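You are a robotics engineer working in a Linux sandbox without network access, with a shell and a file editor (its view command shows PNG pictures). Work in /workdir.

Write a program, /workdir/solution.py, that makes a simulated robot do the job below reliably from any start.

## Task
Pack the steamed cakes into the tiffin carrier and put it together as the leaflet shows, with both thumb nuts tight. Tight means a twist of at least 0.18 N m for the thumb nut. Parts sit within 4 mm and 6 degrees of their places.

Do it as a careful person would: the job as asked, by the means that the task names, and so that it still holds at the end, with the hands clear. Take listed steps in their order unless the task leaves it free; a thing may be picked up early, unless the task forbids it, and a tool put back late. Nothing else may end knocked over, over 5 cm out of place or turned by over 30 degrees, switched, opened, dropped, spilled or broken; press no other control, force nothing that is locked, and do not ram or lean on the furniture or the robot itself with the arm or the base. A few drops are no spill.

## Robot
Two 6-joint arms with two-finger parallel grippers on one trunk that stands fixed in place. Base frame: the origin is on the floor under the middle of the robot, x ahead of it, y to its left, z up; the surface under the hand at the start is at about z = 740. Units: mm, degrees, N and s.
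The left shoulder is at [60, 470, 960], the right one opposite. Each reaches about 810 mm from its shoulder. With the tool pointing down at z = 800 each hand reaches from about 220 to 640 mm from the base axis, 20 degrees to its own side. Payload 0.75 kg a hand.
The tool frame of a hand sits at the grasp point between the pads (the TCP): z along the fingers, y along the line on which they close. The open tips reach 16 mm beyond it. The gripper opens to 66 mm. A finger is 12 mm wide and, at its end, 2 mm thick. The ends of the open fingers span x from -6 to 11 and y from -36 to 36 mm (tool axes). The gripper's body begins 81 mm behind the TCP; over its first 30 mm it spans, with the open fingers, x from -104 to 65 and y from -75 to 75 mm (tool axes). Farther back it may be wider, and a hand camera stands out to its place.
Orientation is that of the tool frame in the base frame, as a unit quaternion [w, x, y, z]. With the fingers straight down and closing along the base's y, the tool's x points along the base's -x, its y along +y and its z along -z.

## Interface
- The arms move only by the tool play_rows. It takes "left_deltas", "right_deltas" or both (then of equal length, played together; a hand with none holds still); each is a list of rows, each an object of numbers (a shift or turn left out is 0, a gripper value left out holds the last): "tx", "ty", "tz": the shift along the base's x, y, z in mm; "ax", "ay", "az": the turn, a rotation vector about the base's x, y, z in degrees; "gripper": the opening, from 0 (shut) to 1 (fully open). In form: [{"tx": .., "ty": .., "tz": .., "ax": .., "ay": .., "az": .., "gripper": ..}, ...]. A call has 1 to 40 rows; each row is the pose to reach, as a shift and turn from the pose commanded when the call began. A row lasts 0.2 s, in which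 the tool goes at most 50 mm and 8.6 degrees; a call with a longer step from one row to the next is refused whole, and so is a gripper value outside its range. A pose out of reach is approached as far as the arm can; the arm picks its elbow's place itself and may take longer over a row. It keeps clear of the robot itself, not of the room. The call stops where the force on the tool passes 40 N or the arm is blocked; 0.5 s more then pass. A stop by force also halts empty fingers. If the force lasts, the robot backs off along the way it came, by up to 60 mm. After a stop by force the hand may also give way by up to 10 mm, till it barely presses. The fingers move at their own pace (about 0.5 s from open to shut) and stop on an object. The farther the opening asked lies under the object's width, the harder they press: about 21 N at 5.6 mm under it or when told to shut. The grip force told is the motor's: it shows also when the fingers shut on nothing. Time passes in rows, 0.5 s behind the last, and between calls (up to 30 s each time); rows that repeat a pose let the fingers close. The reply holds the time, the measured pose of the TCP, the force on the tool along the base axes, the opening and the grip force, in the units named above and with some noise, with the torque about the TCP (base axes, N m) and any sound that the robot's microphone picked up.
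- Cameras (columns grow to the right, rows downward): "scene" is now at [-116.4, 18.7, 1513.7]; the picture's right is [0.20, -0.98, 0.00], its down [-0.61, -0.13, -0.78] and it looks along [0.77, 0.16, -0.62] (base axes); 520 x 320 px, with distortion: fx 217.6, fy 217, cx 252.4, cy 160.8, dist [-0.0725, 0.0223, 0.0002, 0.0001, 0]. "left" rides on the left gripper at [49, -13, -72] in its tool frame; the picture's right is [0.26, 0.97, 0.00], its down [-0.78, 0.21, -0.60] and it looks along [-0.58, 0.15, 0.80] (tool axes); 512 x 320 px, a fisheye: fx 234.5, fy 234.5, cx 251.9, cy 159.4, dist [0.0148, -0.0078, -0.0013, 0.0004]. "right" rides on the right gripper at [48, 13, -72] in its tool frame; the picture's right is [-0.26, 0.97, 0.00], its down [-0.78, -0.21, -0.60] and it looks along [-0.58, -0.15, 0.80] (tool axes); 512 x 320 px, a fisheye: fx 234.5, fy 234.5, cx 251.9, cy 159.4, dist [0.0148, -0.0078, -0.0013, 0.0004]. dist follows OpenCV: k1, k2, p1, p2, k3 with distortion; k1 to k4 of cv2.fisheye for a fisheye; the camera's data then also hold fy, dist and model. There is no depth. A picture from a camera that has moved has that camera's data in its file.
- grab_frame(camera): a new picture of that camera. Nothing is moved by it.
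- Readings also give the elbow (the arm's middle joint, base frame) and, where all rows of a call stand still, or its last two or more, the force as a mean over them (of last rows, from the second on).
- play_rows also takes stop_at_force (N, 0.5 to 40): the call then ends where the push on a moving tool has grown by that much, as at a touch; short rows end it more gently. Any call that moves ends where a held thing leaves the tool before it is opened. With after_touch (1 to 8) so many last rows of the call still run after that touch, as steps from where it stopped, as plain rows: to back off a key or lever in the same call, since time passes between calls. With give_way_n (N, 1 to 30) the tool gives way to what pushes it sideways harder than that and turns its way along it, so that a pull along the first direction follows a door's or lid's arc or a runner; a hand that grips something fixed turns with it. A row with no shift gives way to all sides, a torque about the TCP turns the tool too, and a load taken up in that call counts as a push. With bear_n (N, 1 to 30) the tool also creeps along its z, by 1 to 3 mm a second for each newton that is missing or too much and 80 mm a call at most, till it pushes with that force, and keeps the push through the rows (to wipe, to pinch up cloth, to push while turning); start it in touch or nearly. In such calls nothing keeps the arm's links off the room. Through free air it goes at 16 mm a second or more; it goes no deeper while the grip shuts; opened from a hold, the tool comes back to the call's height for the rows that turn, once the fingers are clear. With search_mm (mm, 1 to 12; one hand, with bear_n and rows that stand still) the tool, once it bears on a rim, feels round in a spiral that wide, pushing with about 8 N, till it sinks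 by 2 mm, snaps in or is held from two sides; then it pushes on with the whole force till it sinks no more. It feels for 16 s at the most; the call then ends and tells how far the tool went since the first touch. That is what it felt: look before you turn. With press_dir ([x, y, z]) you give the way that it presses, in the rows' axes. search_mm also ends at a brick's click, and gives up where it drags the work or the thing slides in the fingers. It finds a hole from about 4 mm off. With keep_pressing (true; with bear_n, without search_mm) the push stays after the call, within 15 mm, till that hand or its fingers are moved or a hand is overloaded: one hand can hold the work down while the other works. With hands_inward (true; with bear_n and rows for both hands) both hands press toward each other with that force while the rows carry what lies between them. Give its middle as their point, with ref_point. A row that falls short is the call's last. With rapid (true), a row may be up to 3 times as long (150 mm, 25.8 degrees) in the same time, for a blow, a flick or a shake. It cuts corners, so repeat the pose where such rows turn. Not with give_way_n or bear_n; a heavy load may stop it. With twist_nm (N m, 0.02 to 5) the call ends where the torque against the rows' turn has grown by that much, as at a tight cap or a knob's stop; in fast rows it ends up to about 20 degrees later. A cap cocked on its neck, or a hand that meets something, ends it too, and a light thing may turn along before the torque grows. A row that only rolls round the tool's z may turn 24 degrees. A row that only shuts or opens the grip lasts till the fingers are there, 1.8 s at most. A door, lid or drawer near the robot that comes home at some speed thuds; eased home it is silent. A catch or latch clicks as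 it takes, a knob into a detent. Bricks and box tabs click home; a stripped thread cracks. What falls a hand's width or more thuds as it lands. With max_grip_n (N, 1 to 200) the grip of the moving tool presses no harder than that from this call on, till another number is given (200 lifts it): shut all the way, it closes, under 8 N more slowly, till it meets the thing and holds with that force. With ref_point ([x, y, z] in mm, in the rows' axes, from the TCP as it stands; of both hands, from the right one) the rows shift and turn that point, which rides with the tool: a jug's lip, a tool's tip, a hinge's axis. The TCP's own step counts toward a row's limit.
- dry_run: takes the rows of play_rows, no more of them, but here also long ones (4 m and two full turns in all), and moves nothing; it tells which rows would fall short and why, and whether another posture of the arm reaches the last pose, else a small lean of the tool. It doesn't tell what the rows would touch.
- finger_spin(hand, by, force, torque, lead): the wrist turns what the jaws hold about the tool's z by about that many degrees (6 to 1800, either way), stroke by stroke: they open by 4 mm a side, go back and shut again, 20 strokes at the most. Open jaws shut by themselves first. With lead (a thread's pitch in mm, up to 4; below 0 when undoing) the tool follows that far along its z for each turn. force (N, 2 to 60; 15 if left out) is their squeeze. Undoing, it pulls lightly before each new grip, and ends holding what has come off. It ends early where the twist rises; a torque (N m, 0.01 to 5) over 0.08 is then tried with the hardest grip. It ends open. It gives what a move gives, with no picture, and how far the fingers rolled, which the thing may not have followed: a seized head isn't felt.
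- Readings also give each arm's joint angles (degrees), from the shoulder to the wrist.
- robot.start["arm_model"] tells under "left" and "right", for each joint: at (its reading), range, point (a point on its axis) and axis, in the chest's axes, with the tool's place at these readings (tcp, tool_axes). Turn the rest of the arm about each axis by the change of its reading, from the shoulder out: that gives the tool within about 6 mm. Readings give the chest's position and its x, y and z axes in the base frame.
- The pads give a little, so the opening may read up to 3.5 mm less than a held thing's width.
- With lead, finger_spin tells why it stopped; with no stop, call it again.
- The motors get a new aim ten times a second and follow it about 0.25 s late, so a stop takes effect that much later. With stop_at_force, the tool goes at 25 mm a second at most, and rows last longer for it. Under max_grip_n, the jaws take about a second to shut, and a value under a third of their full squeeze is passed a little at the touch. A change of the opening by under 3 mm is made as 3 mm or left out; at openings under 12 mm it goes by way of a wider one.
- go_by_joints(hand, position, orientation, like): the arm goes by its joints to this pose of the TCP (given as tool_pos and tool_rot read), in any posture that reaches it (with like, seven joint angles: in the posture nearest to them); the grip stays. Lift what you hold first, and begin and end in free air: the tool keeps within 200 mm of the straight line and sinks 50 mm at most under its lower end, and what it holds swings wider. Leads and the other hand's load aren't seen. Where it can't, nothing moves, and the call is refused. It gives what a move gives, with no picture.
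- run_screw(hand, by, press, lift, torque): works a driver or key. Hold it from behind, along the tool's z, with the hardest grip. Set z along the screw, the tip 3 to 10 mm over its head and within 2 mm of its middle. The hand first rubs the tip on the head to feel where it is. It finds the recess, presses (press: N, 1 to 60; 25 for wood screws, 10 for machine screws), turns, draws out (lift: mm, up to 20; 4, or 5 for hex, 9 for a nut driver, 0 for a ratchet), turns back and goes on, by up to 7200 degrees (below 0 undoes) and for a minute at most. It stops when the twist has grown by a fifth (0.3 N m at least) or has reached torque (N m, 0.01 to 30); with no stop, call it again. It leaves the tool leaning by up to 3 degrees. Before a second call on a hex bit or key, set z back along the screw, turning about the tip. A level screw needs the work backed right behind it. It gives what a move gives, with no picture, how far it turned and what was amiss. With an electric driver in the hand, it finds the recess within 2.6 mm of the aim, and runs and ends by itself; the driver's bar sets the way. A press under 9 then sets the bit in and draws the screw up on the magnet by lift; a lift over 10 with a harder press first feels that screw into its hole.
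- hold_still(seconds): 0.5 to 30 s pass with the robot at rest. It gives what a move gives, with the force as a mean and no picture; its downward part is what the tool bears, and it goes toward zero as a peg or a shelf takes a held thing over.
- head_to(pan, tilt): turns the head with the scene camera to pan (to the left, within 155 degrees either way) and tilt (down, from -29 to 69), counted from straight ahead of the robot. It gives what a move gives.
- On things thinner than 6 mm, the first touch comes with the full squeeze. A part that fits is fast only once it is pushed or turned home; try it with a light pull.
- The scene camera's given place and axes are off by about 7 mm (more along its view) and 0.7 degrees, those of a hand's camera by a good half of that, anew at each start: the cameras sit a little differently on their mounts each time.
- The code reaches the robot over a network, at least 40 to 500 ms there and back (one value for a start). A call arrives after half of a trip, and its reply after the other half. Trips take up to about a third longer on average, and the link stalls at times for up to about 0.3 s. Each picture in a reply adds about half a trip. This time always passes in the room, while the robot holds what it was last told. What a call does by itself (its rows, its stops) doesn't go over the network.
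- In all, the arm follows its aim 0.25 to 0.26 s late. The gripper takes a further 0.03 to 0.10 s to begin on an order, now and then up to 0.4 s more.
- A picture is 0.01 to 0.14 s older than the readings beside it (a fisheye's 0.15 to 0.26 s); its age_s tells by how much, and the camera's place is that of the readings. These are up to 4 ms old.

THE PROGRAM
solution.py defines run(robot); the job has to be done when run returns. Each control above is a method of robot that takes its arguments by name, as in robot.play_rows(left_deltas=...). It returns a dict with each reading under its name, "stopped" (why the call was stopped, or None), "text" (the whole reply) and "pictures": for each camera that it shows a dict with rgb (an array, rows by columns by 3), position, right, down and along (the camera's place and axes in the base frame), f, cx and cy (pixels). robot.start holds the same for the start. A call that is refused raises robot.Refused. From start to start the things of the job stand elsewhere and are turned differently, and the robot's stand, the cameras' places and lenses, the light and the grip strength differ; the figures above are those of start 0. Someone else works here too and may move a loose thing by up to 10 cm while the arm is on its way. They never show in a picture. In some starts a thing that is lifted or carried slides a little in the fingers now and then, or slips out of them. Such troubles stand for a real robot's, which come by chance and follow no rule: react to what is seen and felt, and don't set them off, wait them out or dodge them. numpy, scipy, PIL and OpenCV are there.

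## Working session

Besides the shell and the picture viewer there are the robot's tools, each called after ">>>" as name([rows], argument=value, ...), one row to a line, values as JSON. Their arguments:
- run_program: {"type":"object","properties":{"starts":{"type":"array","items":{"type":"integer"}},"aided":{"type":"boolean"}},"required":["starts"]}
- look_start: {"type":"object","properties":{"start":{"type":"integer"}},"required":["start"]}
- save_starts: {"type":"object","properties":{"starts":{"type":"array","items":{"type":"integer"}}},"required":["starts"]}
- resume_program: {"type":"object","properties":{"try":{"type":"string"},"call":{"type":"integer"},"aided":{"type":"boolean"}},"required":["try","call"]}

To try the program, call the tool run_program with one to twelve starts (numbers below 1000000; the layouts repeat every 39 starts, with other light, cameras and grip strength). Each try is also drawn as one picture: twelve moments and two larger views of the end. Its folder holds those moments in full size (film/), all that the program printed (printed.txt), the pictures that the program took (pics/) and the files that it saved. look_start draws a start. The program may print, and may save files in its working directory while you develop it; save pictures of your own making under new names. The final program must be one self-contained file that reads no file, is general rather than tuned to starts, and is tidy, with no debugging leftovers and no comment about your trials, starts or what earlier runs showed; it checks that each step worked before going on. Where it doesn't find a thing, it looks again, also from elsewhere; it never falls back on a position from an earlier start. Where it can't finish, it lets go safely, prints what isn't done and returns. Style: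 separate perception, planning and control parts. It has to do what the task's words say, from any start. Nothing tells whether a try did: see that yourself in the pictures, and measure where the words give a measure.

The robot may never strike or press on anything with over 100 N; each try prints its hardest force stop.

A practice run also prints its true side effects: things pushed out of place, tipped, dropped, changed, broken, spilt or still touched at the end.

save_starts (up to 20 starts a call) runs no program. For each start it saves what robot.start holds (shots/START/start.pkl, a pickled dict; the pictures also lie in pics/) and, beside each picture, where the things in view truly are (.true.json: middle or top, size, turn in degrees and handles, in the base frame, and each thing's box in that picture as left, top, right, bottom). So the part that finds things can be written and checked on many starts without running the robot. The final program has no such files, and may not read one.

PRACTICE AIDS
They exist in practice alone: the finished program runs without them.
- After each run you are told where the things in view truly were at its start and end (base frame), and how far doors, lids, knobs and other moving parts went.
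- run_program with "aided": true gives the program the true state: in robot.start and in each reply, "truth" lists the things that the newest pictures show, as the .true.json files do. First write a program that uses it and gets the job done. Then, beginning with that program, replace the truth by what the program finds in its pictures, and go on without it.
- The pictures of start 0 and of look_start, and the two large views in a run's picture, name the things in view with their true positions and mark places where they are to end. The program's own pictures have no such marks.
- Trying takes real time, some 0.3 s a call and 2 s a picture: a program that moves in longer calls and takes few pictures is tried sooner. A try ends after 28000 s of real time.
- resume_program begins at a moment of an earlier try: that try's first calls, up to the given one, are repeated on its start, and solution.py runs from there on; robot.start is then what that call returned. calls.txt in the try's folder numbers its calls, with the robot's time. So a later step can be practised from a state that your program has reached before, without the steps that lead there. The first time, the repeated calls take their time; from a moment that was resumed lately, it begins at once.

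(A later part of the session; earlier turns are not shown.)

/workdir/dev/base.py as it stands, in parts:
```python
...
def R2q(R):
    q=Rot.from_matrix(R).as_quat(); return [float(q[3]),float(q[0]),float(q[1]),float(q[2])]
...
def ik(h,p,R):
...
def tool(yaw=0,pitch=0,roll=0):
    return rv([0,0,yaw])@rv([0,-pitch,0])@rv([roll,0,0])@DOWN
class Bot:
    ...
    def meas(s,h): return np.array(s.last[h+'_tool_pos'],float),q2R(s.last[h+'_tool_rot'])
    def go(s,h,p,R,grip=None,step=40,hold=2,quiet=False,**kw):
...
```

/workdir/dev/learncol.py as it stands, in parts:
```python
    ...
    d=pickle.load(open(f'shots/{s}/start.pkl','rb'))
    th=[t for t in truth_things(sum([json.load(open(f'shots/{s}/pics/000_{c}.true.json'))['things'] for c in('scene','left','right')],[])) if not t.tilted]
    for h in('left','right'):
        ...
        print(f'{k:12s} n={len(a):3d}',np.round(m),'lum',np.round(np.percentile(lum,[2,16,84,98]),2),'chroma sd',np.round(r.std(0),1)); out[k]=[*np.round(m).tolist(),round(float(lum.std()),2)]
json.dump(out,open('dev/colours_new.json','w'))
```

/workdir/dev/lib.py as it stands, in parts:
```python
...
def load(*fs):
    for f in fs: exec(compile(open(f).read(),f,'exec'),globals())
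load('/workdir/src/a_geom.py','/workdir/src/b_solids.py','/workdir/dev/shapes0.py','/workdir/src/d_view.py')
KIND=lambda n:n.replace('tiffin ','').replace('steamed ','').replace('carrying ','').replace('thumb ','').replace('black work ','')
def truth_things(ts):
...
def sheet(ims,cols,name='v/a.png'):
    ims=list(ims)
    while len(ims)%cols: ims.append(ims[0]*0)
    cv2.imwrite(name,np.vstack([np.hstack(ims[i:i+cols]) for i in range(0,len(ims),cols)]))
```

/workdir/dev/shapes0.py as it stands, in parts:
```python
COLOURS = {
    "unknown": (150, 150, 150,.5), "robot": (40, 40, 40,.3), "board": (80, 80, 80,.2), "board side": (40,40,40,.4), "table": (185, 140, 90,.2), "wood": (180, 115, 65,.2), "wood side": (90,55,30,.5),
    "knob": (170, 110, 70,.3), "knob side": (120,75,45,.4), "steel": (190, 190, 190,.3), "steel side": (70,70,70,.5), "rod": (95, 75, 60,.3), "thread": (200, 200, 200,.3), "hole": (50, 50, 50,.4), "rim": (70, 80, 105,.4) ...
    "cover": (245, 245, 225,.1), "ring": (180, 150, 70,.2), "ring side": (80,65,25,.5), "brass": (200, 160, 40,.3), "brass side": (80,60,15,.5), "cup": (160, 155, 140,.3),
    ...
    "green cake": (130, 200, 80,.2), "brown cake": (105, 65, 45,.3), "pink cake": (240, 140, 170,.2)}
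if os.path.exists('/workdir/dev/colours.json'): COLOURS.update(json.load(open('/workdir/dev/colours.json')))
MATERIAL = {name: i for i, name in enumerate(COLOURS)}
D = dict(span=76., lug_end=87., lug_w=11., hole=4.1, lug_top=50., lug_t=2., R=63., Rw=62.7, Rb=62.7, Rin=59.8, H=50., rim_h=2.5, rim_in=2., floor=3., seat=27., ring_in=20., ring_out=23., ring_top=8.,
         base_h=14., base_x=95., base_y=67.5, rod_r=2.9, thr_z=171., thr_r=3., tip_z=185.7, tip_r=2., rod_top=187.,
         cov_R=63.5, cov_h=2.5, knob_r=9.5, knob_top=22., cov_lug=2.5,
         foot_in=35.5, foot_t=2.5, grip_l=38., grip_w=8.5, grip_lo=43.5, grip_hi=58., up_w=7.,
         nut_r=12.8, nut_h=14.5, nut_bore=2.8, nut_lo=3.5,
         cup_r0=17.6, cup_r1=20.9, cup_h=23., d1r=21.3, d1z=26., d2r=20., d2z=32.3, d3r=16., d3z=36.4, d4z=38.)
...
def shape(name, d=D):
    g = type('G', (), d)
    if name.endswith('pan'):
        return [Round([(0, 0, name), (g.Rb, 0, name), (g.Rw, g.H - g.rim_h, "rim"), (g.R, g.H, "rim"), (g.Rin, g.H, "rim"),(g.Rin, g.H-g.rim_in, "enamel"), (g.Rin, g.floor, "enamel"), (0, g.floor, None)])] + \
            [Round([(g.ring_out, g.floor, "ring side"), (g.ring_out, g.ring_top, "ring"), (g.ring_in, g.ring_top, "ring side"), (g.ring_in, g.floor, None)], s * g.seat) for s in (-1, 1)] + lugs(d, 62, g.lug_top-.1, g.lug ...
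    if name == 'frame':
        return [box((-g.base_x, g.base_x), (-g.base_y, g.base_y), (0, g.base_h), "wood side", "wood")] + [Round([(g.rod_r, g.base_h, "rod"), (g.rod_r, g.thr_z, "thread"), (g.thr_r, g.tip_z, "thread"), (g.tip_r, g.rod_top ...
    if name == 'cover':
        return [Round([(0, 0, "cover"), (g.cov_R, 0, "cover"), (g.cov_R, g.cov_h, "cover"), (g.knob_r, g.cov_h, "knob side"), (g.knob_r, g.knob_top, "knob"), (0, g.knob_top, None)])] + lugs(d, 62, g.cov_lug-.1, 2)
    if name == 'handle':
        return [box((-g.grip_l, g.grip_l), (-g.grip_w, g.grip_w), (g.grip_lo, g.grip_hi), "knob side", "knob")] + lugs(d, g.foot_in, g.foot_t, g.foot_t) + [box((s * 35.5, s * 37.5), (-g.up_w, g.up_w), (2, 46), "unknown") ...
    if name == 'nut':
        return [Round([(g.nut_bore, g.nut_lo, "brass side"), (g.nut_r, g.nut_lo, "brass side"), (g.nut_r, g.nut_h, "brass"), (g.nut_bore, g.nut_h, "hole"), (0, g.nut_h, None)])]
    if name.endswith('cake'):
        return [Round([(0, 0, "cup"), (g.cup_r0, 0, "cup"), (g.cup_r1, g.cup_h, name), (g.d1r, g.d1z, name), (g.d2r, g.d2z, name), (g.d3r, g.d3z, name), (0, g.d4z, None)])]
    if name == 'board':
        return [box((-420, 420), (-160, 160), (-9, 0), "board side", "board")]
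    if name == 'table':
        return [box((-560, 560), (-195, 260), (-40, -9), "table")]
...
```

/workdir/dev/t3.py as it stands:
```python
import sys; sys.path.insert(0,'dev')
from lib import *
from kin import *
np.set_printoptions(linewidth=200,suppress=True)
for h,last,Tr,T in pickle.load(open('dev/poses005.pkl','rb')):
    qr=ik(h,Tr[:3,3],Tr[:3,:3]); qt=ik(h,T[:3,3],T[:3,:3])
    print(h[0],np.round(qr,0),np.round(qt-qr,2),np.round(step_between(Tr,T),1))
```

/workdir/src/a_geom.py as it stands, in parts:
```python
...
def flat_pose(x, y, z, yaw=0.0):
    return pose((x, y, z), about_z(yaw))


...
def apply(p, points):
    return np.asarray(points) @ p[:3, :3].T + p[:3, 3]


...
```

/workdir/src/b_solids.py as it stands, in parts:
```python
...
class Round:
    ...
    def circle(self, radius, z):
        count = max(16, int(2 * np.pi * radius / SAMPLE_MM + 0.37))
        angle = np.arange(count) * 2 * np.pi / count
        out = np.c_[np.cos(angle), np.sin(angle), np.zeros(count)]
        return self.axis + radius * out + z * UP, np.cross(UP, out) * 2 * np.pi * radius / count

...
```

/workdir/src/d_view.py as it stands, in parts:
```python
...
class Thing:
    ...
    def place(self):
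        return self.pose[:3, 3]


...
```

View /workdir/v/a.png

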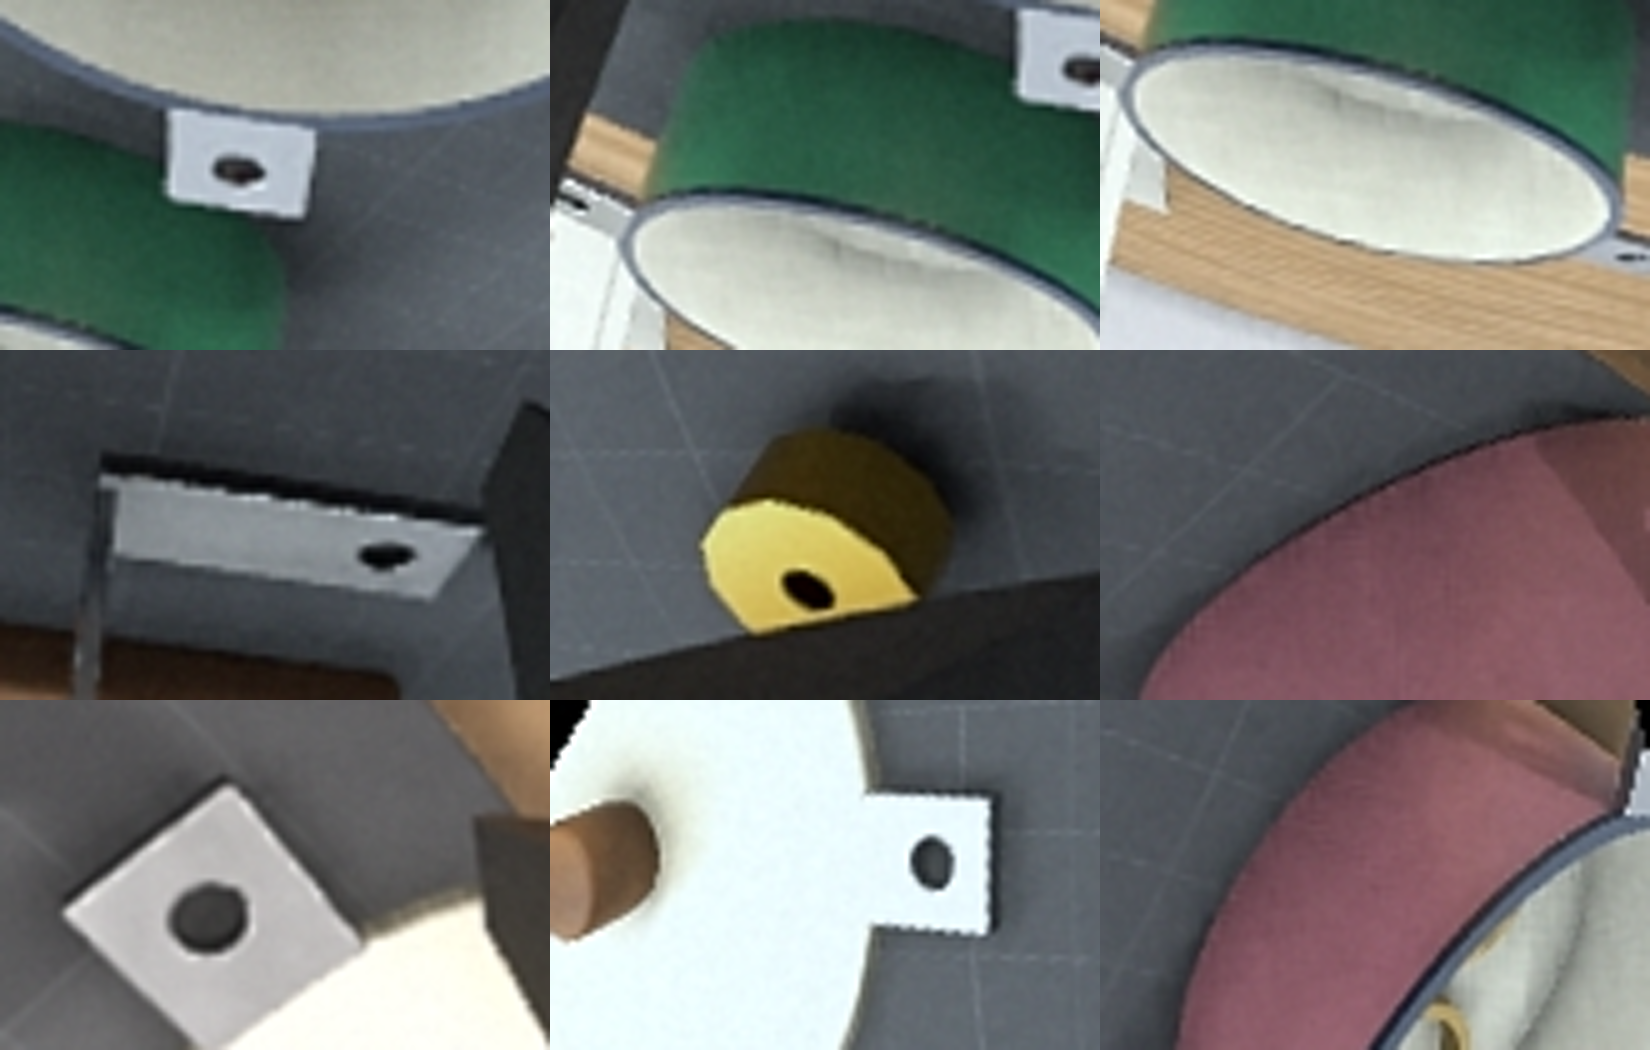

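```bash
cd /workdir; python - <<'E'
import json,re
c=json.load(open('dev/colours_new.json'))
c.update({'rim':[100,110,125,.25],'rim side':[28,33,50,.4],'steel side':[30,30,30,.6],'ring':[175,148,80,.2],'hole':[50,50,48,.5],'board side':[35,35,35,.4],'rod':[80,68,58,.4],'cover side':[125,120,105,.2]})
json.dump(c,open('dev/colours.json','w'))
s=open('dev/shapes0.py').read()
s=s.replace('(g.Rw, g.H - g.rim_h, "rim"), (g.R, g.H, "rim"), (g.Rin, g.H, "rim"),(g.Rin, g.H-g.rim_in, "enamel"),','(g.Rw, g.H - g.rim_h, "rim side"), (g.R, g.H, "rim"), (g.Rin, g.H, "enamel"),')
s=s.replace('(g.cov_R, 0, "cover"), (g.cov_R, g.cov_h','(g.cov_R, 0, "cover side"), (g.cov_R, g.cov_h').replace('g.cov_lug-.1, 2)','g.cov_lug-.1, g.cov_lug-.1)')
s=s.replace('lug_t=2.','lug_t=4.').replace('floor=3.','floor=4.').replace('ring_out=23., ring_top=8.','ring_out=23.5, ring_top=11.').replace('base_h=14.','base_h=15.').replace('cov_h=2.5','cov_h=4.').replace('cov_lug=2.5','cov_lug=4.').replace('foot_t=2.5','foot_t=4.').replace('knob_r=9.5','knob_r=10.2').replace('nut_h=14.5, nut_bore=2.8, nut_lo=3.5','nut_h=15., nut_bore=3., nut_lo=4.').replace('Rb=62.7','Rb=62.')
open('dev/shapes0.py','w').write(s)
E
python dev/ba.py | tail -4 | cut -c1-1500; python dev/t3.py
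```

```text
7 0.2628107729804553
8 0.25084701455358493
{'span': 76.0, 'lug_end': 87.0, 'lug_w': 11.0, 'hole': 4.2, 'lug_top': 49.9, 'lug_t': 3.6, 'R': 63.3, 'Rw': 63.4, 'Rb': 61.4, 'Rin': 59.4, 'H': 50.1, 'rim_h': 2.7, 'rim_in': 2.0, 'floor': 4.4, 'seat': 27.0, 'ring_in': 20.0, 'ring_out': 23.6, 'ring_top': 11.1, 'base_h': 15.1, 'base_x': 94.0, 'base_y': 66.5, 'rod_r': 2.8, 'thr_z': 171.1, 'thr_r': 2.5, 'tip_z': 186.0, 'tip_r': 2.0, 'rod_top': 187.0, 'cov_R': 63.5, 'cov_h': 3.7, 'knob_r': 10.4, 'knob_top': 22.0, 'cov_lug': 4.0, 'foot_in': 35.1, 'foot_t': 4.0, 'grip_l': 38.0, 'grip_w': 8.2, 'grip_lo': 43.8, 'grip_hi': 57.9, 'up_w': 7.8, 'nut_r': 12.8, 'nut_h': 15.2, 'nut_bore': 2.9, 'nut_lo': 4.1, 'cup_r0': 17.4, 'cup_r1': 20.9, 'cup_h': 22.6, 'd1r': 21.7, 'd1z': 25.2, 'd2r': 20.3, 'd2z': 32.6, 'd3r': 16.7, 'd3z': 36.6, 'd4z': 38.0}
[('frame', [0.1, -0.0, -0.0]), ('green pan', [0.0, 0.4, -0.2]), ('green cake', [0.2, -0.1, 0.0]), ('yellow pan', [0.4, -0.3, 0.1]), ('brown cake', [0.2, 0.4, 0.0]), ('brown cake', [0.1, -0.3, -0.0]), ('pink pan', [-0.0, 0.4, -0.2]), ('pink cake', [0.2, -0.2, -0.0]), ('cover', [0.1, -0.1, -0.1]), ('handle', [-0.0, 0.0, -0.0]), ('nut', [0.2, -0.2, -0.0]), ('nut', [-0.1, 0.2, -0.0]), ('board', [-0.1, 0.0, -0.0]), ('table', [0.0, 0.0, 0.0]), ('green pan', [-0.1, 0.1, -0.0])]
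l [ 12.  -1. 104.   5.  96.  11.] [-0.13 -0.93  1.15  0.08 -1.31 -5.76] [-1.4  0.6 -1.5 -2.1 -1.2 -5.2]
l [ 10.  14. 107.   5.  88.   9.] [-0.04 -0.66  0.91  0.06 -1.18 -5.61] [-0.9  0.2 -1.1 -2.9 -1.  -4.7]
l [ 10.  22. 110.   6.  76.   8.] [ 0.14 -0.41  0.68 -0.02 -0.96 -5.41] [-0.8 -0.5 -1.  -2.7 -0.8 -4.8]
l [ 14.   2. 137.   1.  40.  33.] [ 0.21 -0.62  0.69 -0.08 -0.97 -5.27] [-0.6 -0.6  0.6 -0.1 -1.  -5.5]
l [ 13.   6. 131.   2.  45. -59.] [ 0.21 -0.68  0.86 -0.23 -1.13 -5.2 ] [-1.  -0.2  0.3 -0.2 -1.  -5.6]
l [ 11.  18. 113.  -9.  56. -54.] [ 0.19 -0.65  0.92 -0.22 -1.11 -5.23] [-1.1 -0.7  0.3 -0.5 -0.1 -5.6]
l [  6.  20. 118.  -2.  27.   8.] [ 0.17 -0.61  0.93 -0.54 -1.27 -4.96] [-0.9 -0.5  1.5  1.5 -1.  -5.4]
l [ 5. 35. 84.  1. 62.  5.] [ 0.16 -0.6   1.01 -0.24 -1.33 -5.27] [-0.2 -0.6  0.4  0.1 -1.  -5.5]
l [-4. 35. 84.  1. 61. -4.] [ 0.06 -0.63  1.01 -0.15 -1.25 -5.48] [-0.3 -0.1  0.7  0.3 -0.9 -5.6]
l [-15.  35.  84.   1.  61. -15.] [-0.1  -0.92  1.54  0.11 -1.82 -5.77] [-1.   0.4  0.8  0.3 -1.3 -5.6]
l [ -8.  23. 119. -29.  18.  47.] [-0.08 -0.54  0.81  0.1  -1.2  -5.76] [-0.7 -1.5  1.5  1.7  0.3 -5.4]
l [-28.  14. 125.  -4.  51. -24.] [ 0.65 -1.45  2.5  -0.76 -2.89 -3.19] [-3.2 -3.8 -1.2  0.7 -1.5 -4.5]
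l [25. 27. 70.  1. 84. 25.] [ 0.29 -0.75  1.01 -0.11 -1.2  -5.29] [-0.9 -1.8  1.1 -0.3 -1.  -5.6]
l [ 36.   6. 114. -42.  33.  66.] [ 0.49 -0.56  0.68 -0.5  -0.68 -4.9 ] [-3.2 -3.2  1.3  3.  -0.5 -4.9]
l [37. 24. 74.  0. 82. 37.] [ 0.33 -0.71  0.99 -0.15 -1.23 -5.17] [-1.3 -1.7  0.7 -0.4 -0.9 -5.5]
l [ 32.  42.  34.   6. 113.  35.] [ 0.22 -0.87  1.43 -0.05 -1.42 -5.38] [-0.4 -2.1  0.4 -1.4 -0.7 -5.4]
l [43. 17. 99.  7. 71. 41.] [ 0.31 -0.52  0.67 -0.04 -1.07 -5.29] [-1.1 -1.5  0.3 -1.4 -0.8 -5.4]
l [ 45.  21. 107.   1.  51.  45.] [ 0.37 -0.46  0.67 -0.1  -1.12 -5.17] [-1.4 -1.9  0.5 -0.5 -0.8 -5.6]
l [ 51.  28. 106.   0.  46.  51.] [ 0.38 -0.6   0.53  0.18 -0.49 -5.34] [-2.6 -1.8  2.3 -0.5 -0.3 -5.6]
l [ 54.  18. 131. -53.  26. 101.] [ 0.3  -0.34  0.49  0.03 -1.02 -5.51] [-3.6 -2.6  0.   1.5  0.3 -5.7]
l [ 28.  18. 113.   2.  51. -63.] [ 0.38 -0.56  0.63 -0.38 -0.83 -4.9 ] [-0.9 -1.1  1.  -0.2 -0.8 -5.5]
r [50. 22. 80.  7. 84. 49.] [-1.88  1.25 -2.49  1.73  5.47 -3.88] [  1.8 -10.4   5.5  -1.2   4.2   2.4]
r [57. 45. 63.  8. 78. 55.] [-1.83  1.28 -3.04  1.82  6.11 -3.71] [  4.  -11.4   6.3  -1.6   4.2   2.2]
r [ 55.  30. 102.   3.  40.  -8.] [-2.06  0.52 -1.77  2.08  5.36 -4.07] [  4.1 -12.    1.7  -2.3   3.4   0.9]
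```

View /workdir/v/a.png

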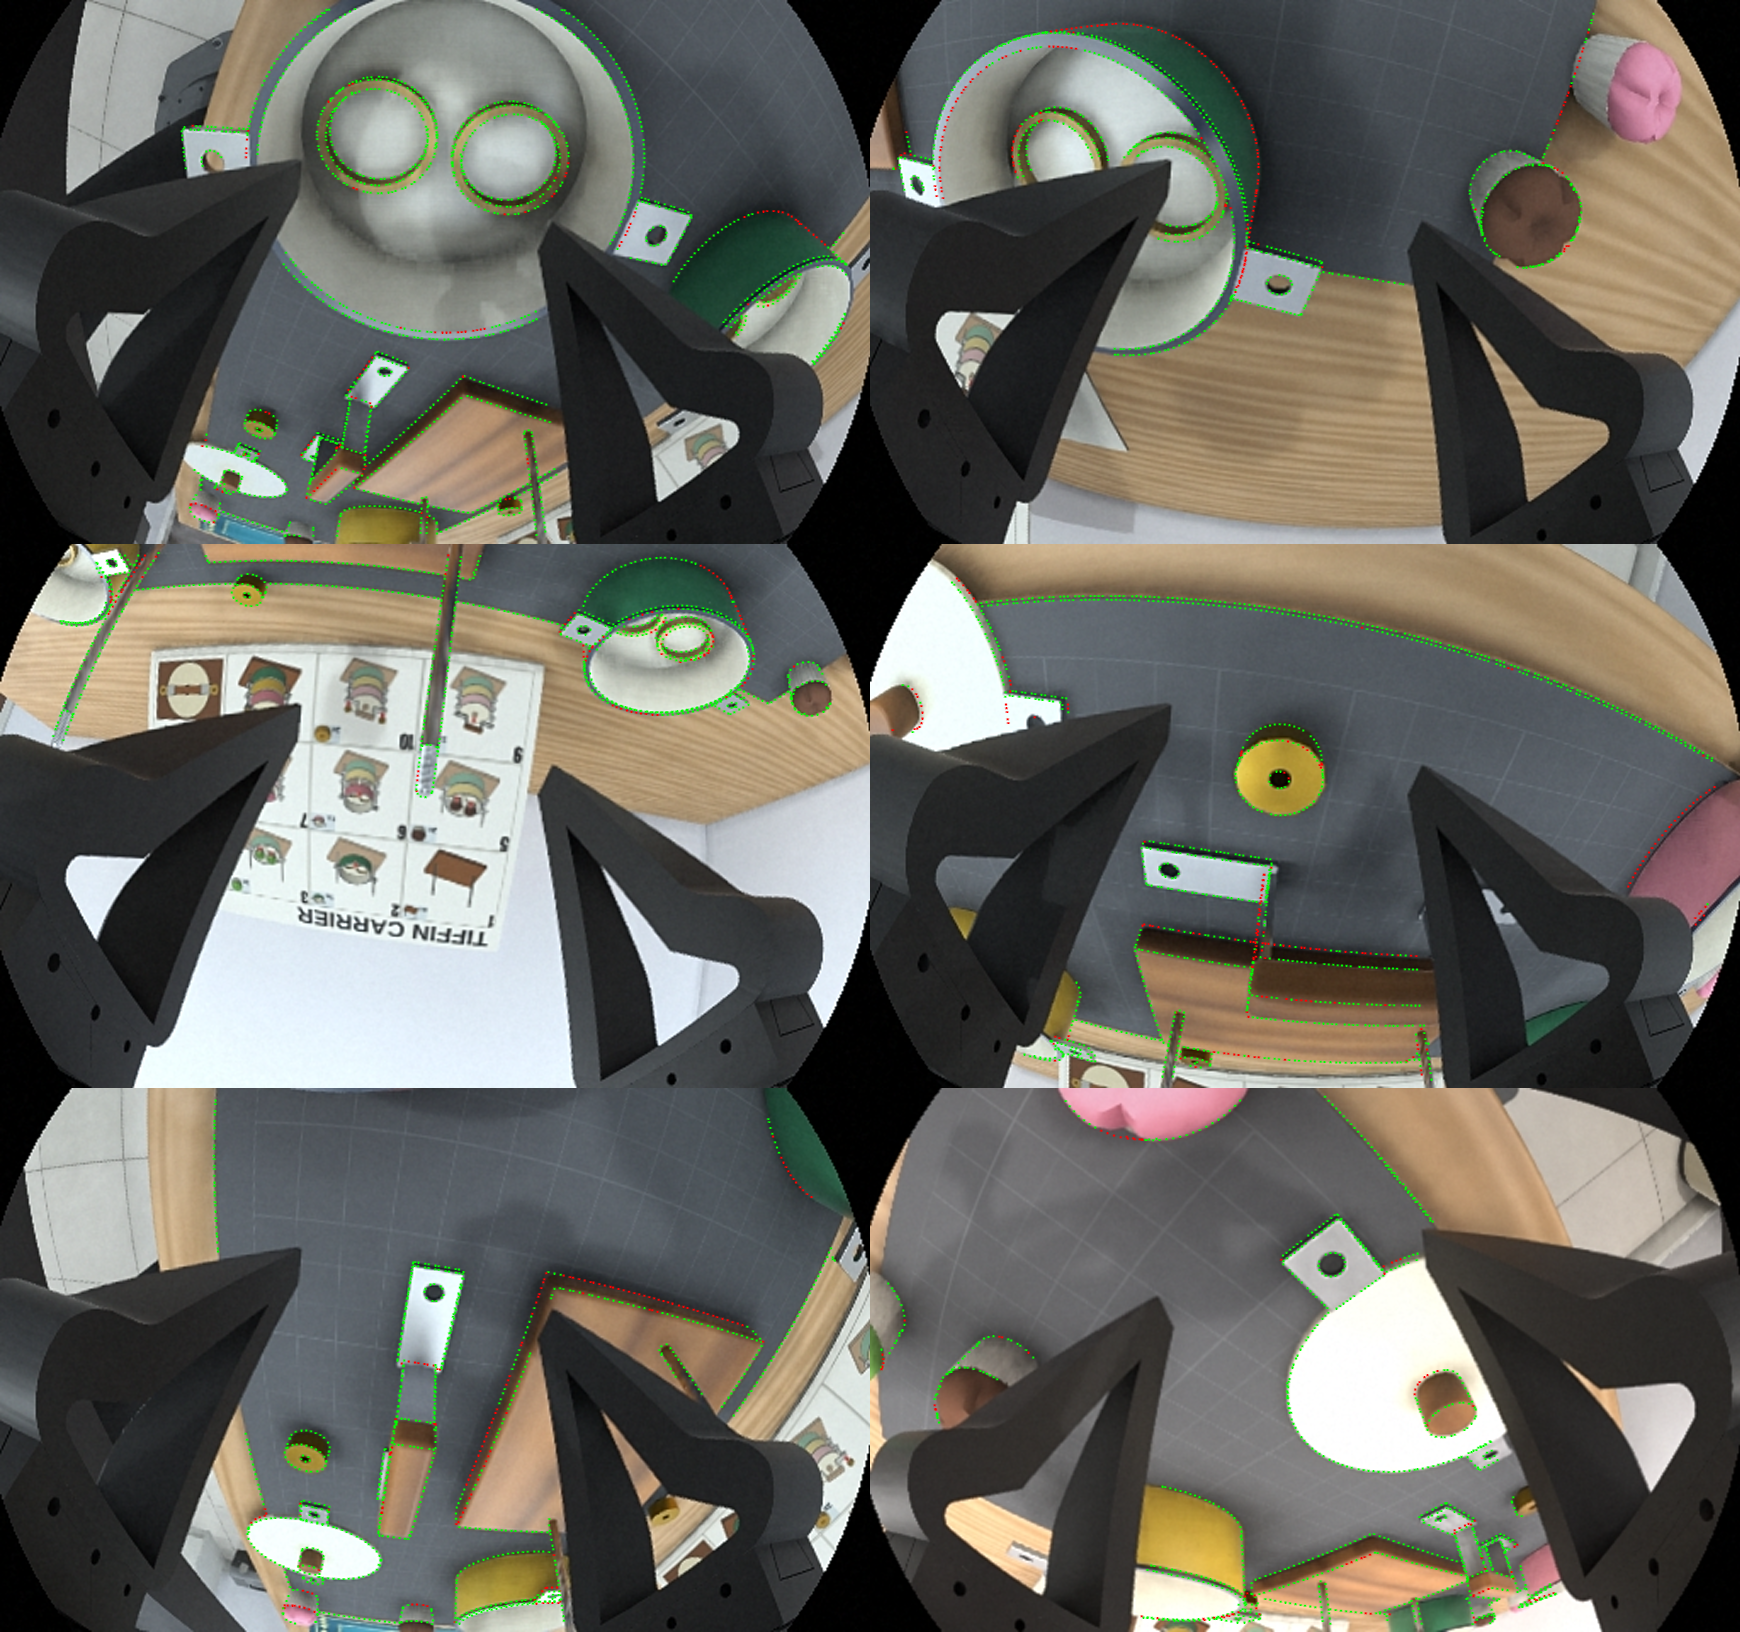

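```bash
cd /workdir; cat > dev/x1.py <<'E'
def run(robot):
    np.set_printoptions(linewidth=200,suppress=True)
    b=Bot(robot); L='left'; out={}
    p=np.array([450,220,1000.]); R=tool(-30,0)
    r=robot.go_by_joints(hand=L,position=list(p),orientation=R2q(R)); b.last=r; b.cmd[L]=[p,R]
    q0=ik(L,p,R)
    def rec(name):
        pm,Rm=b.meas(L); out.setdefault(name,[]).append(np.r_[pm-p,ik(L,pm,Rm)-q0,b.last['time_s']])
    for i in range(14):
        b.last=robot.play_rows(left_deltas=[{'tx':0}]); rec('zero1')
    for i in range(8):
        b.last=robot.hold_still(seconds=0.5); rec('hold')
    for i in range(8):
        b.last=robot.play_rows(left_deltas=[{'tx':0}]*6); rec('zero6')
    for i in range(8):
        b.last=robot.play_rows(right_deltas=[{'tx':0}]); rec('other')
    for i in range(20):
        b.go(L,p+[0,0,-0.7*(i+1)],R,quiet=True,hold=0); rec('down')
    for i in range(8):
        b.go(L,p+[0,0,10],R,quiet=True,hold=0); b.go(L,p,R,quiet=True,hold=0); rec('repeat')
    for i in range(8):
        b.go(L,p+[0,0,10],R,quiet=True,hold=0); b.go(L,p,R,quiet=True,hold=0,stop_at_force=30); rec('repeat slow')
    for i in range(8):
        b.go(L,p+[0,0,10],R,quiet=True,hold=0); b.go(L,p,R,quiet=True,hold=0,step=1); rec('repeat 10 rows')
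    for k,v in out.items(): print(k); print(np.round(v,2))
E
cat dev/base.py dev/x1.py > solution.py
```

```text
(no output)
```

>>> run_program(starts=[15])

```text
start 15: the program ran to its end; ended at 115 s after 107 calls; force stops 0; side effects: none; picture: runs/007_start15/film.png
truly, at the start (base frame, mm): tiffin frame middle [500.0, 185.0, 842.0], turned -90.0 degrees; green tiffin pan middle [555.0, 426.0, 774.0], turned 84.0 degrees; green steamed cake middle [318.0, 621.0, 764.0], turned 63.0 degrees; green steamed cake middle [458.0, -233.0, 768.0], turned -115.0 degrees; yellow tiffin pan middle [525.0, -33.0, 774.0], turned -90.0 degrees; brown steamed cake middle [543.0, 592.0, 768.0], turned 78.0 degrees; brown steamed cake middle [441.0, -157.0, 768.0], turned -168.0 degrees; pink tiffin pan middle [346.0, 402.0, 774.0], turned -160.0 degrees; pink steamed cake middle [478.0, 624.0, 763.0], turned -81.0 degrees; pink steamed cake middle [300.0, -166.0, 768.0], turned 113.0 degrees; tiffin cover middle [323.0, -15.0, 760.0], turned 86.0 degrees; carrying handle middle [387.0, 185.0, 778.0], turned -90.0 degrees; thumb nut middle [603.0, 113.0, 756.0], turned -159.0 degrees; thumb nut middle [330.0, 147.0, 756.0], turned -90.0 degrees; black work board middle [445.0, 185.0, 744.0], turned -90.0 degrees; prayer mat middle [470.0, -395.0, 742.0], its own corners [[292.0, -277.0, 741.0], [292.0, -516.0, 741.0], [649.0, -519.0, 741.0], [649.0, -271.0, 741.0]], 100% lying open
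truly, at the end (base frame, mm): tiffin frame middle [500.0, 185.0, 842.0], turned -90.0 degrees; green tiffin pan middle [555.0, 426.0, 774.0], turned 84.0 degrees; green steamed cake middle [318.0, 621.0, 764.0], turned 63.0 degrees; green steamed cake middle [458.0, -233.0, 768.0], turned -115.0 degrees; yellow tiffin pan middle [525.0, -33.0, 774.0], turned -90.0 degrees; brown steamed cake middle [543.0, 592.0, 768.0], turned 78.0 degrees; brown steamed cake middle [441.0, -157.0, 768.0], turned -168.0 degrees; pink tiffin pan middle [346.0, 402.0, 774.0], turned -160.0 degrees; pink steamed cake middle [478.0, 624.0, 763.0], turned -81.0 degrees; pink steamed cake middle [300.0, -166.0, 768.0], turned 113.0 degrees; tiffin cover middle [323.0, -15.0, 760.0], turned 86.0 degrees; carrying handle middle [387.0, 185.0, 778.0], turned -90.0 degrees; thumb nut middle [603.0, 113.0, 756.0], turned -159.0 degrees; thumb nut middle [330.0, 147.0, 756.0], turned -90.0 degrees; black work board middle [445.0, 185.0, 744.0], turned -90.0 degrees; leaflet middle [784.0, 167.0, 873.0], turned -84.0 degrees
6   -0.1  -11.6   -0.02   0.77   1.03   0.17  -0.89   0.06  50.5 ]
 [  0.3   -0.2  -12.2   -0.04   0.79   1.11   0.1   -1.21   0.04  51.4 ]
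 [ -0.4   -0.2  -13.4   -0.03   0.85   1.25   0.17  -1.19   0.05  52.2 ]
 [ -0.4   -0.1  -13.6   -0.04   0.84   1.3    0.17  -1.24   0.04  53.  ]
 [ -0.6    0.2  -14.7   -0.05   0.8    1.58   0.17  -1.47   0.02  53.8 ]
 [ -0.7    0.2  -16.    -0.06   0.89   1.69   0.2   -1.56   0.01  54.6 ]
 [ -0.8    0.3  -16.1   -0.07   0.86   1.75   0.2   -1.6    0.01  55.4 ]
 [ -0.4    0.1  -16.5   -0.06   0.88   1.79   0.17  -1.77   0.02  56.3 ]
 [ -0.9    0.5  -17.4   -0.08   0.85   2.02   0.2   -1.85  -0.01  57.1 ]
 [ -0.7    0.3  -17.6   -0.06   0.83   2.08   0.17  -2.01   0.02  57.9 ]
 [ -0.5    0.3  -17.9   -0.07   0.88   2.07   0.17  -2.04   0.    58.8 ]
 [ -0.2    0.4  -19.2   -0.09   0.87   2.33   0.13  -2.4   -0.01  59.6 ]]
repeat
[[-0.5   0.2  -7.2  -0.06  0.94 -0.07  0.16  0.4   0.02 61.2 ]
 [-0.9   0.4  -8.8  -0.05  0.87  0.34  0.16  0.06  0.03 62.9 ]
 [-0.3   0.2  -7.5  -0.09  0.79  0.21  0.2   0.01 -0.01 64.5 ]
 [ 0.4  -0.3  -5.5  -0.08  0.94 -0.41  0.2   0.48 -0.   66.1 ]
 [-0.2  -0.1  -6.3  -0.06  0.83 -0.07  0.2   0.26  0.02 67.8 ]
 [ 0.3   0.2  -6.5  -0.08  0.91 -0.16  0.09  0.31  0.01 69.5 ]
 [ 0.2   0.5  -7.   -0.06  0.89 -0.04 -0.01  0.23  0.03 71.3 ]
 [-0.5   0.7  -7.7  -0.05  0.84  0.18  0.02  0.18  0.04 72.9 ]]
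repeat slow
[[-0.2   0.4  -7.2  -0.07  0.81  0.13  0.09  0.11  0.02 74.8 ]
 [ 0.    0.5  -7.1  -0.09  0.83  0.07  0.09  0.15 -0.01 76.7 ]
 [ 0.3   0.3  -6.   -0.08  0.81 -0.1   0.06  0.24  0.01 78.5 ]
 [-0.8   0.8  -7.5  -0.01  0.87  0.09 -0.05  0.38  0.09 80.3 ]
 [-0.5   0.6  -7.7  -0.01  0.95  0.   -0.05  0.38  0.09 82.1 ]
 [-0.2   0.6  -7.3  -0.06  0.89  0.02  0.02  0.29  0.03 84.  ]
 [-0.6   0.7  -8.6  -0.01  0.94  0.2  -0.05  0.2   0.09 85.9 ]
 [-0.8   0.9  -8.4  -0.02  0.88  0.25 -0.05  0.21  0.08 87.7 ]]
repeat 10 rows
[[ -0.6    0.6   -7.6    0.02   0.85   0.14  -0.09   0.24   0.11  91.2 ]
 [ -0.4    0.4   -7.5   -0.01   0.8    0.19  -0.01   0.09   0.08  94.6 ]
 [ -0.9    0.7   -8.8    0.01   0.89   0.31  -0.05   0.14   0.11  98.  ]
 [ -0.7    0.6   -8.3   -0.02   0.82   0.32   0.02   0.05   0.07 101.5 ]
 [ -0.9    0.6   -9.4    0.04   0.83   0.52  -0.09  -0.12   0.13 104.9 ]
 [ -0.7    0.4   -8.5    0.04   0.87   0.28  -0.09   0.08   0.14 108.3 ]
 [ -0.4    0.4   -6.7   -0.01   0.79   0.06  -0.01   0.23   0.08 111.8 ]
 [ -0.3    0.3   -7.6   -0.01   0.83   0.17  -0.01   0.09   0.09 115.2 ]]
```

```bash
cd /workdir; head -62 runs/007_start15/printed.txt
```

```text
zero1
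[[-3.6   1.   -8.4   0.14  0.45  0.93 -0.01  0.08  0.35  2.2 ]
 [-3.6   0.7  -8.4   0.13  0.46  0.91  0.09  0.05  0.21  3.  ]
 [-3.5   0.7  -8.4   0.12  0.47  0.88  0.09  0.06  0.21  3.8 ]
 [-3.4   0.6  -8.3   0.12  0.5   0.82  0.09  0.09  0.21  4.7 ]
 [-3.4   0.6  -8.3   0.12  0.5   0.82  0.09  0.09  0.21  5.5 ]
 [-3.3   0.6  -8.3   0.12  0.52  0.8   0.09  0.1   0.2   6.3 ]
 [-3.2   0.6  -8.3   0.11  0.54  0.77  0.09  0.11  0.2   7.1 ]
 [-3.1   0.6  -8.3   0.1   0.55  0.74  0.09  0.12  0.19  8.  ]
 [-3.1   0.7  -8.1   0.09  0.54  0.73  0.09  0.15  0.18  8.8 ]
 [-3.1   0.7  -8.1   0.09  0.54  0.73  0.09  0.15  0.18  9.6 ]
 [-3.    0.7  -8.1   0.09  0.56  0.7   0.09  0.16  0.17 10.4 ]
 [-2.9   0.7  -8.1   0.08  0.58  0.67  0.09  0.17  0.17 11.2 ]
 [-2.9   0.7  -8.1   0.08  0.58  0.67  0.09  0.17  0.17 12.  ]
 [-2.8   0.7  -8.1   0.07  0.59  0.64  0.09  0.18  0.16 12.8 ]]
hold
[[-2.7   0.7  -8.1   0.02  0.59  0.65  0.2   0.14  0.1  14.2 ]
 [-2.6   0.7  -8.1   0.01  0.6   0.63  0.2   0.15  0.09 15.2 ]
 [-2.6   0.7  -8.1   0.03  0.52  0.75  0.17 -0.    0.11 16.3 ]
 [-2.6   0.6  -8.1   0.04  0.53  0.73  0.17  0.    0.12 17.5 ]
 [-2.6   0.6  -8.1   0.04  0.53  0.73  0.17  0.    0.12 18.6 ]
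 [-2.5   0.6  -8.2   0.03  0.55  0.72  0.17 -0.    0.11 19.7 ]
 [-2.5   0.6  -8.2   0.03  0.55  0.72  0.17 -0.    0.11 20.8 ]
 [-2.4   0.6  -8.2   0.03  0.57  0.69  0.17  0.01  0.11 22.1 ]]
zero6
[[-2.3   0.6  -8.3   0.02  0.59  0.68  0.17 -0.    0.1  23.9 ]
 [-2.3   0.6  -8.3   0.02  0.59  0.68  0.17 -0.    0.1  25.7 ]
 [-2.2   0.6  -8.4   0.01  0.61  0.67  0.17 -0.01  0.09 27.6 ]
 [-2.2   0.6  -8.4   0.01  0.61  0.67  0.17 -0.01  0.09 29.4 ]
 [-2.1   0.7  -8.5  -0.02  0.7   0.55  0.2   0.13  0.06 31.2 ]
 [-2.1   0.7  -8.5  -0.02  0.7   0.55  0.2   0.13  0.06 33.  ]
 [-1.9   0.8  -8.7  -0.04  0.73  0.55  0.2   0.1   0.04 34.8 ]
 [-1.9   0.8  -8.7  -0.04  0.73  0.55  0.2   0.1   0.04 36.6 ]]
other
[[-1.9   0.8  -8.8  -0.04  0.73  0.56  0.2   0.09  0.04 37.5 ]
 [-1.9   0.8  -8.8  -0.04  0.73  0.56  0.2   0.09  0.04 38.3 ]
 [-1.8   0.8  -8.8  -0.05  0.75  0.54  0.2   0.1   0.03 39.1 ]
 [-1.8   0.8  -8.8  -0.05  0.75  0.54  0.2   0.1   0.03 39.9 ]
 [-1.8   0.8  -8.9  -0.05  0.75  0.55  0.2   0.08  0.03 40.7 ]
 [-1.8   0.8  -8.9  -0.05  0.75  0.55  0.2   0.08  0.03 41.6 ]
 [-1.8   0.8  -8.9  -0.05  0.75  0.55  0.2   0.08  0.03 42.4 ]
 [-1.8   0.8  -8.9  -0.05  0.75  0.55  0.2   0.08  0.03 43.2 ]]
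down
[[ -1.8    0.8   -8.9   -0.05   0.75   0.55   0.2    0.08   0.03  44.  ]
 [ -1.7    0.8   -9.    -0.06   0.77   0.54   0.2    0.07   0.02  44.9 ]
 [ -1.1    0.4   -9.    -0.02   0.76   0.55   0.13  -0.15   0.06  45.7 ]
 [ -0.8    0.2   -9.1   -0.06   0.73   0.61   0.2   -0.33   0.02  46.5 ]
 [ -0.8    0.2   -9.2   -0.02   0.84   0.47   0.13  -0.14   0.06  47.3 ]
 [ -0.6    0.1  -10.8   -0.04   0.73   0.94   0.17  -0.76   0.04  48.1 ]
 [ -0.5    0.1  -11.2   -0.05   0.75   0.98   0.17  -0.82   0.03  48.9 ]
 [ -0.6   -0.1  -11.5   -0.02   0.77   1.02   0.17  -0.88   0.06  49.7 ]
 [ -0.6   -0.1  -11.6   -0.02   0.77   1.03   0.17  -0.89   0.06  50.5 ]
 [  0.3   -0.2  -12.2   -0.04   0.79   1.11   0.1   -1.21   0.04  51.4 ]
 [ -0.4   -0.2  -13.4   -0.03   0.85   1.25   0.17  -1.19   0.05  52.2 ]
 [ -0.4   -0.1  -13.6   -0.04   0.84   1.3    0.17  -1.24   0.04  53.  ]
 [ -0.6    0.2  -14.7   -0.05   0.8    1.58   0.17  -1.47   0.02  53.8 ]
 [ -0.7    0.2  -16.    -0.06   0.89   1.69   0.2   -1.56   0.01  54.6 ]
 [ -0.8    0.3  -16.1   -0.07   0.86   1.75   0.2   -1.6    0.01  55.4 ]
 [ -0.4    0.1  -16.5   -0.06   0.88   1.79   0.17  -1.77   0.02  56.3 ]
 [ -0.9    0.5  -17.4   -0.08   0.85   2.02   0.2   -1.85  -0.01  57.1 ]
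 [ -0.7    0.3  -17.6   -0.06   0.83   2.08   0.17  -2.01   0.02  57.9 ]
 [ -0.5    0.3  -17.9   -0.07   0.88   2.07   0.17  -2.04   0.    58.8 ]
```

```bash
cd /workdir; cat > dev/lay.py <<'E'
import sys; sys.path.insert(0,'dev')
from lib import *
def layout(s):
    return sum([json.load(open(f'shots/{s}/pics/000_{c}.true.json'))['things'] for c in('scene','left','right')],[])
COL={'frame':(40,80,160),'green pan':(40,140,40),'yellow pan':(0,200,220),'pink pan':(160,120,240),'cover':(230,230,230),'handle':(255,160,0),'nut':(0,255,255),'green cake':(80,255,80),'brown cake':(30,60,110),'pink cake':(220,160,255),'board':(70,70,70)}
def topview(things,title='',extra=(),sc=.42):
    im=np.full((int(700*sc),int(1300*sc),3),150,np.uint8)
    px=lambda p:np.rint(np.c_[(800-np.atleast_2d(p)[:,1])*sc,(900-np.atleast_2d(p)[:,0])*sc]).astype(np.int32)
    for t in sorted(things,key=lambda t:t.kind!='board'):
        if t.kind not in COL: continue
        for so in t.solids[:1] if t.kind=='frame' else t.solids:
            cv2.fillConvexPoly(im,cv2.convexHull(px(apply(t.pose,so.samples[0]))),COL[t.kind])
        if getattr(t,'tilted',0): cv2.putText(im,str(t.t['tilt']),tuple(px(t.place)[0]+[8,0]),0,.4,(0,0,255),1)
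    for e in extra: cv2.polylines(im,[px(e)],True,(255,255,255),1)
    for y in(470,-470):
        for r in (500,580): cv2.circle(im,tuple(px([60,y])[0]),int(r*sc),(0,0,0),1)
    cv2.putText(im,title,(3,14),0,.5,(0,0,255),1); return im
if __name__=='__main__':
    ims=[]
    for s in range(39):
        L=layout(s); th=truth_things(L); f=[t for t in th if t.kind=='frame'][0]; b=[t for t in th if t.kind=='board'][0]
        lf=[t for t in L if t['name']=='leaflet']; ex=[]
        if lf:
            P=flat_pose(*lf[0]['centre'][:2],0,lf[0]['yaw']); ex=[apply(P,[[210,96,0],[-210,96,0],[-210,-96,0],[210,-96,0]])]
        d=lambda p:round(float(np.hypot(p[0]-60,p[1]-470)))
        print(s,b.place[:2],'frame',d(f.place),[d(p) for p in apply(f.pose,[[76,0,0],[-76,0,0]])], 'leaflet',(np.array(lf[0]['centre'][:2])-b.place[:2],lf[0]['yaw'],lf[0]['size']) if lf else None,len(th))
        ims.append(topview(th,str(s),ex))
    sheet(ims[:20],4,'v/m0.png'); sheet(ims[20:],4,'v/m1.png')
E
python dev/lay.py
```

```text
0 [495. 185.] frame 567 [609, 533] leaflet None 16
1 [545. 185.] frame 611 [650, 579] leaflet None 16
2 [445.  85.] frame 585 [637, 538] leaflet None 16
3 [490. 177.] frame 567 [609, 533] leaflet None 16
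4 [496. 285.] frame 524 [557, 501] leaflet None 16
5 [495. 185.] frame 601 [644, 565] leaflet None 16
6 [546. 201.] frame 605 [642, 575] leaflet None 16
7 [445. 185.] frame 524 [569, 487] leaflet None 16
8 [545.  85.] frame 663 [710, 622] leaflet None 16
9 [545. 185.] frame 611 [650, 579] leaflet None 16
10 [450. 140.] frame 553 [602, 512] leaflet (array([309., -38.]), -88.0, [420.0, 193.0, 265.0]) 16
11 [544. 288.] frame 569 [597, 551] leaflet None 16
12 [499. 232.] frame 549 [586, 520] leaflet None 16
13 [445. 135.] frame 553 [602, 511] leaflet None 16
14 [445. 285.] frame 477 [512, 453] leaflet (array([298.,  91.]), -89.0, [420.0, 193.0, 265.0]) 16
15 [445. 185.] frame 524 [569, 487] leaflet None 16
16 [545. 136.] frame 637 [677, 603] leaflet None 16
17 [541. 149.] frame 624 [667, 588] leaflet None 16
18 [495.  85.] frame 623 [673, 579] leaflet None 16
19 [445. 185.] frame 551 [576, 537] leaflet None 16
20 [491. 123.] frame 631 [580, 687] leaflet None 16
21 [494. 306.] frame 516 [544, 498] leaflet None 16
22 [546. 162.] frame 622 [665, 586] leaflet None 16
23 [495.  85.] frame 623 [673, 579] leaflet None 16
24 [545. 235.] frame 589 [623, 563] leaflet None 16
25 [545. 186.] frame 610 [650, 577] leaflet None 16
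26 [504. 140.] frame 598 [642, 561] leaflet None 16
27 [445. 135.] frame 553 [602, 511] leaflet None 16
28 [493. 214.] frame 551 [590, 520] leaflet None 16
29 [549. 254.] frame 586 [615, 566] leaflet None 16
30 [445. 185.] frame 524 [569, 487] leaflet None 16
31 [545. 135.] frame 635 [679, 599] leaflet None 16
32 [510. 145.] frame 601 [644, 565] leaflet None 16
33 [552. 241.] frame 610 [555, 668] leaflet None 16
34 [545. 185.] frame 611 [650, 579] leaflet None 16
35 [495. 185.] frame 567 [609, 533] leaflet None 16
36 [437.  83.] frame 612 [659, 570] leaflet None 16
37 [545. 185.] frame 611 [650, 579] leaflet None 16
38 [495.  85.] frame 623 [673, 579] leaflet None 16
```

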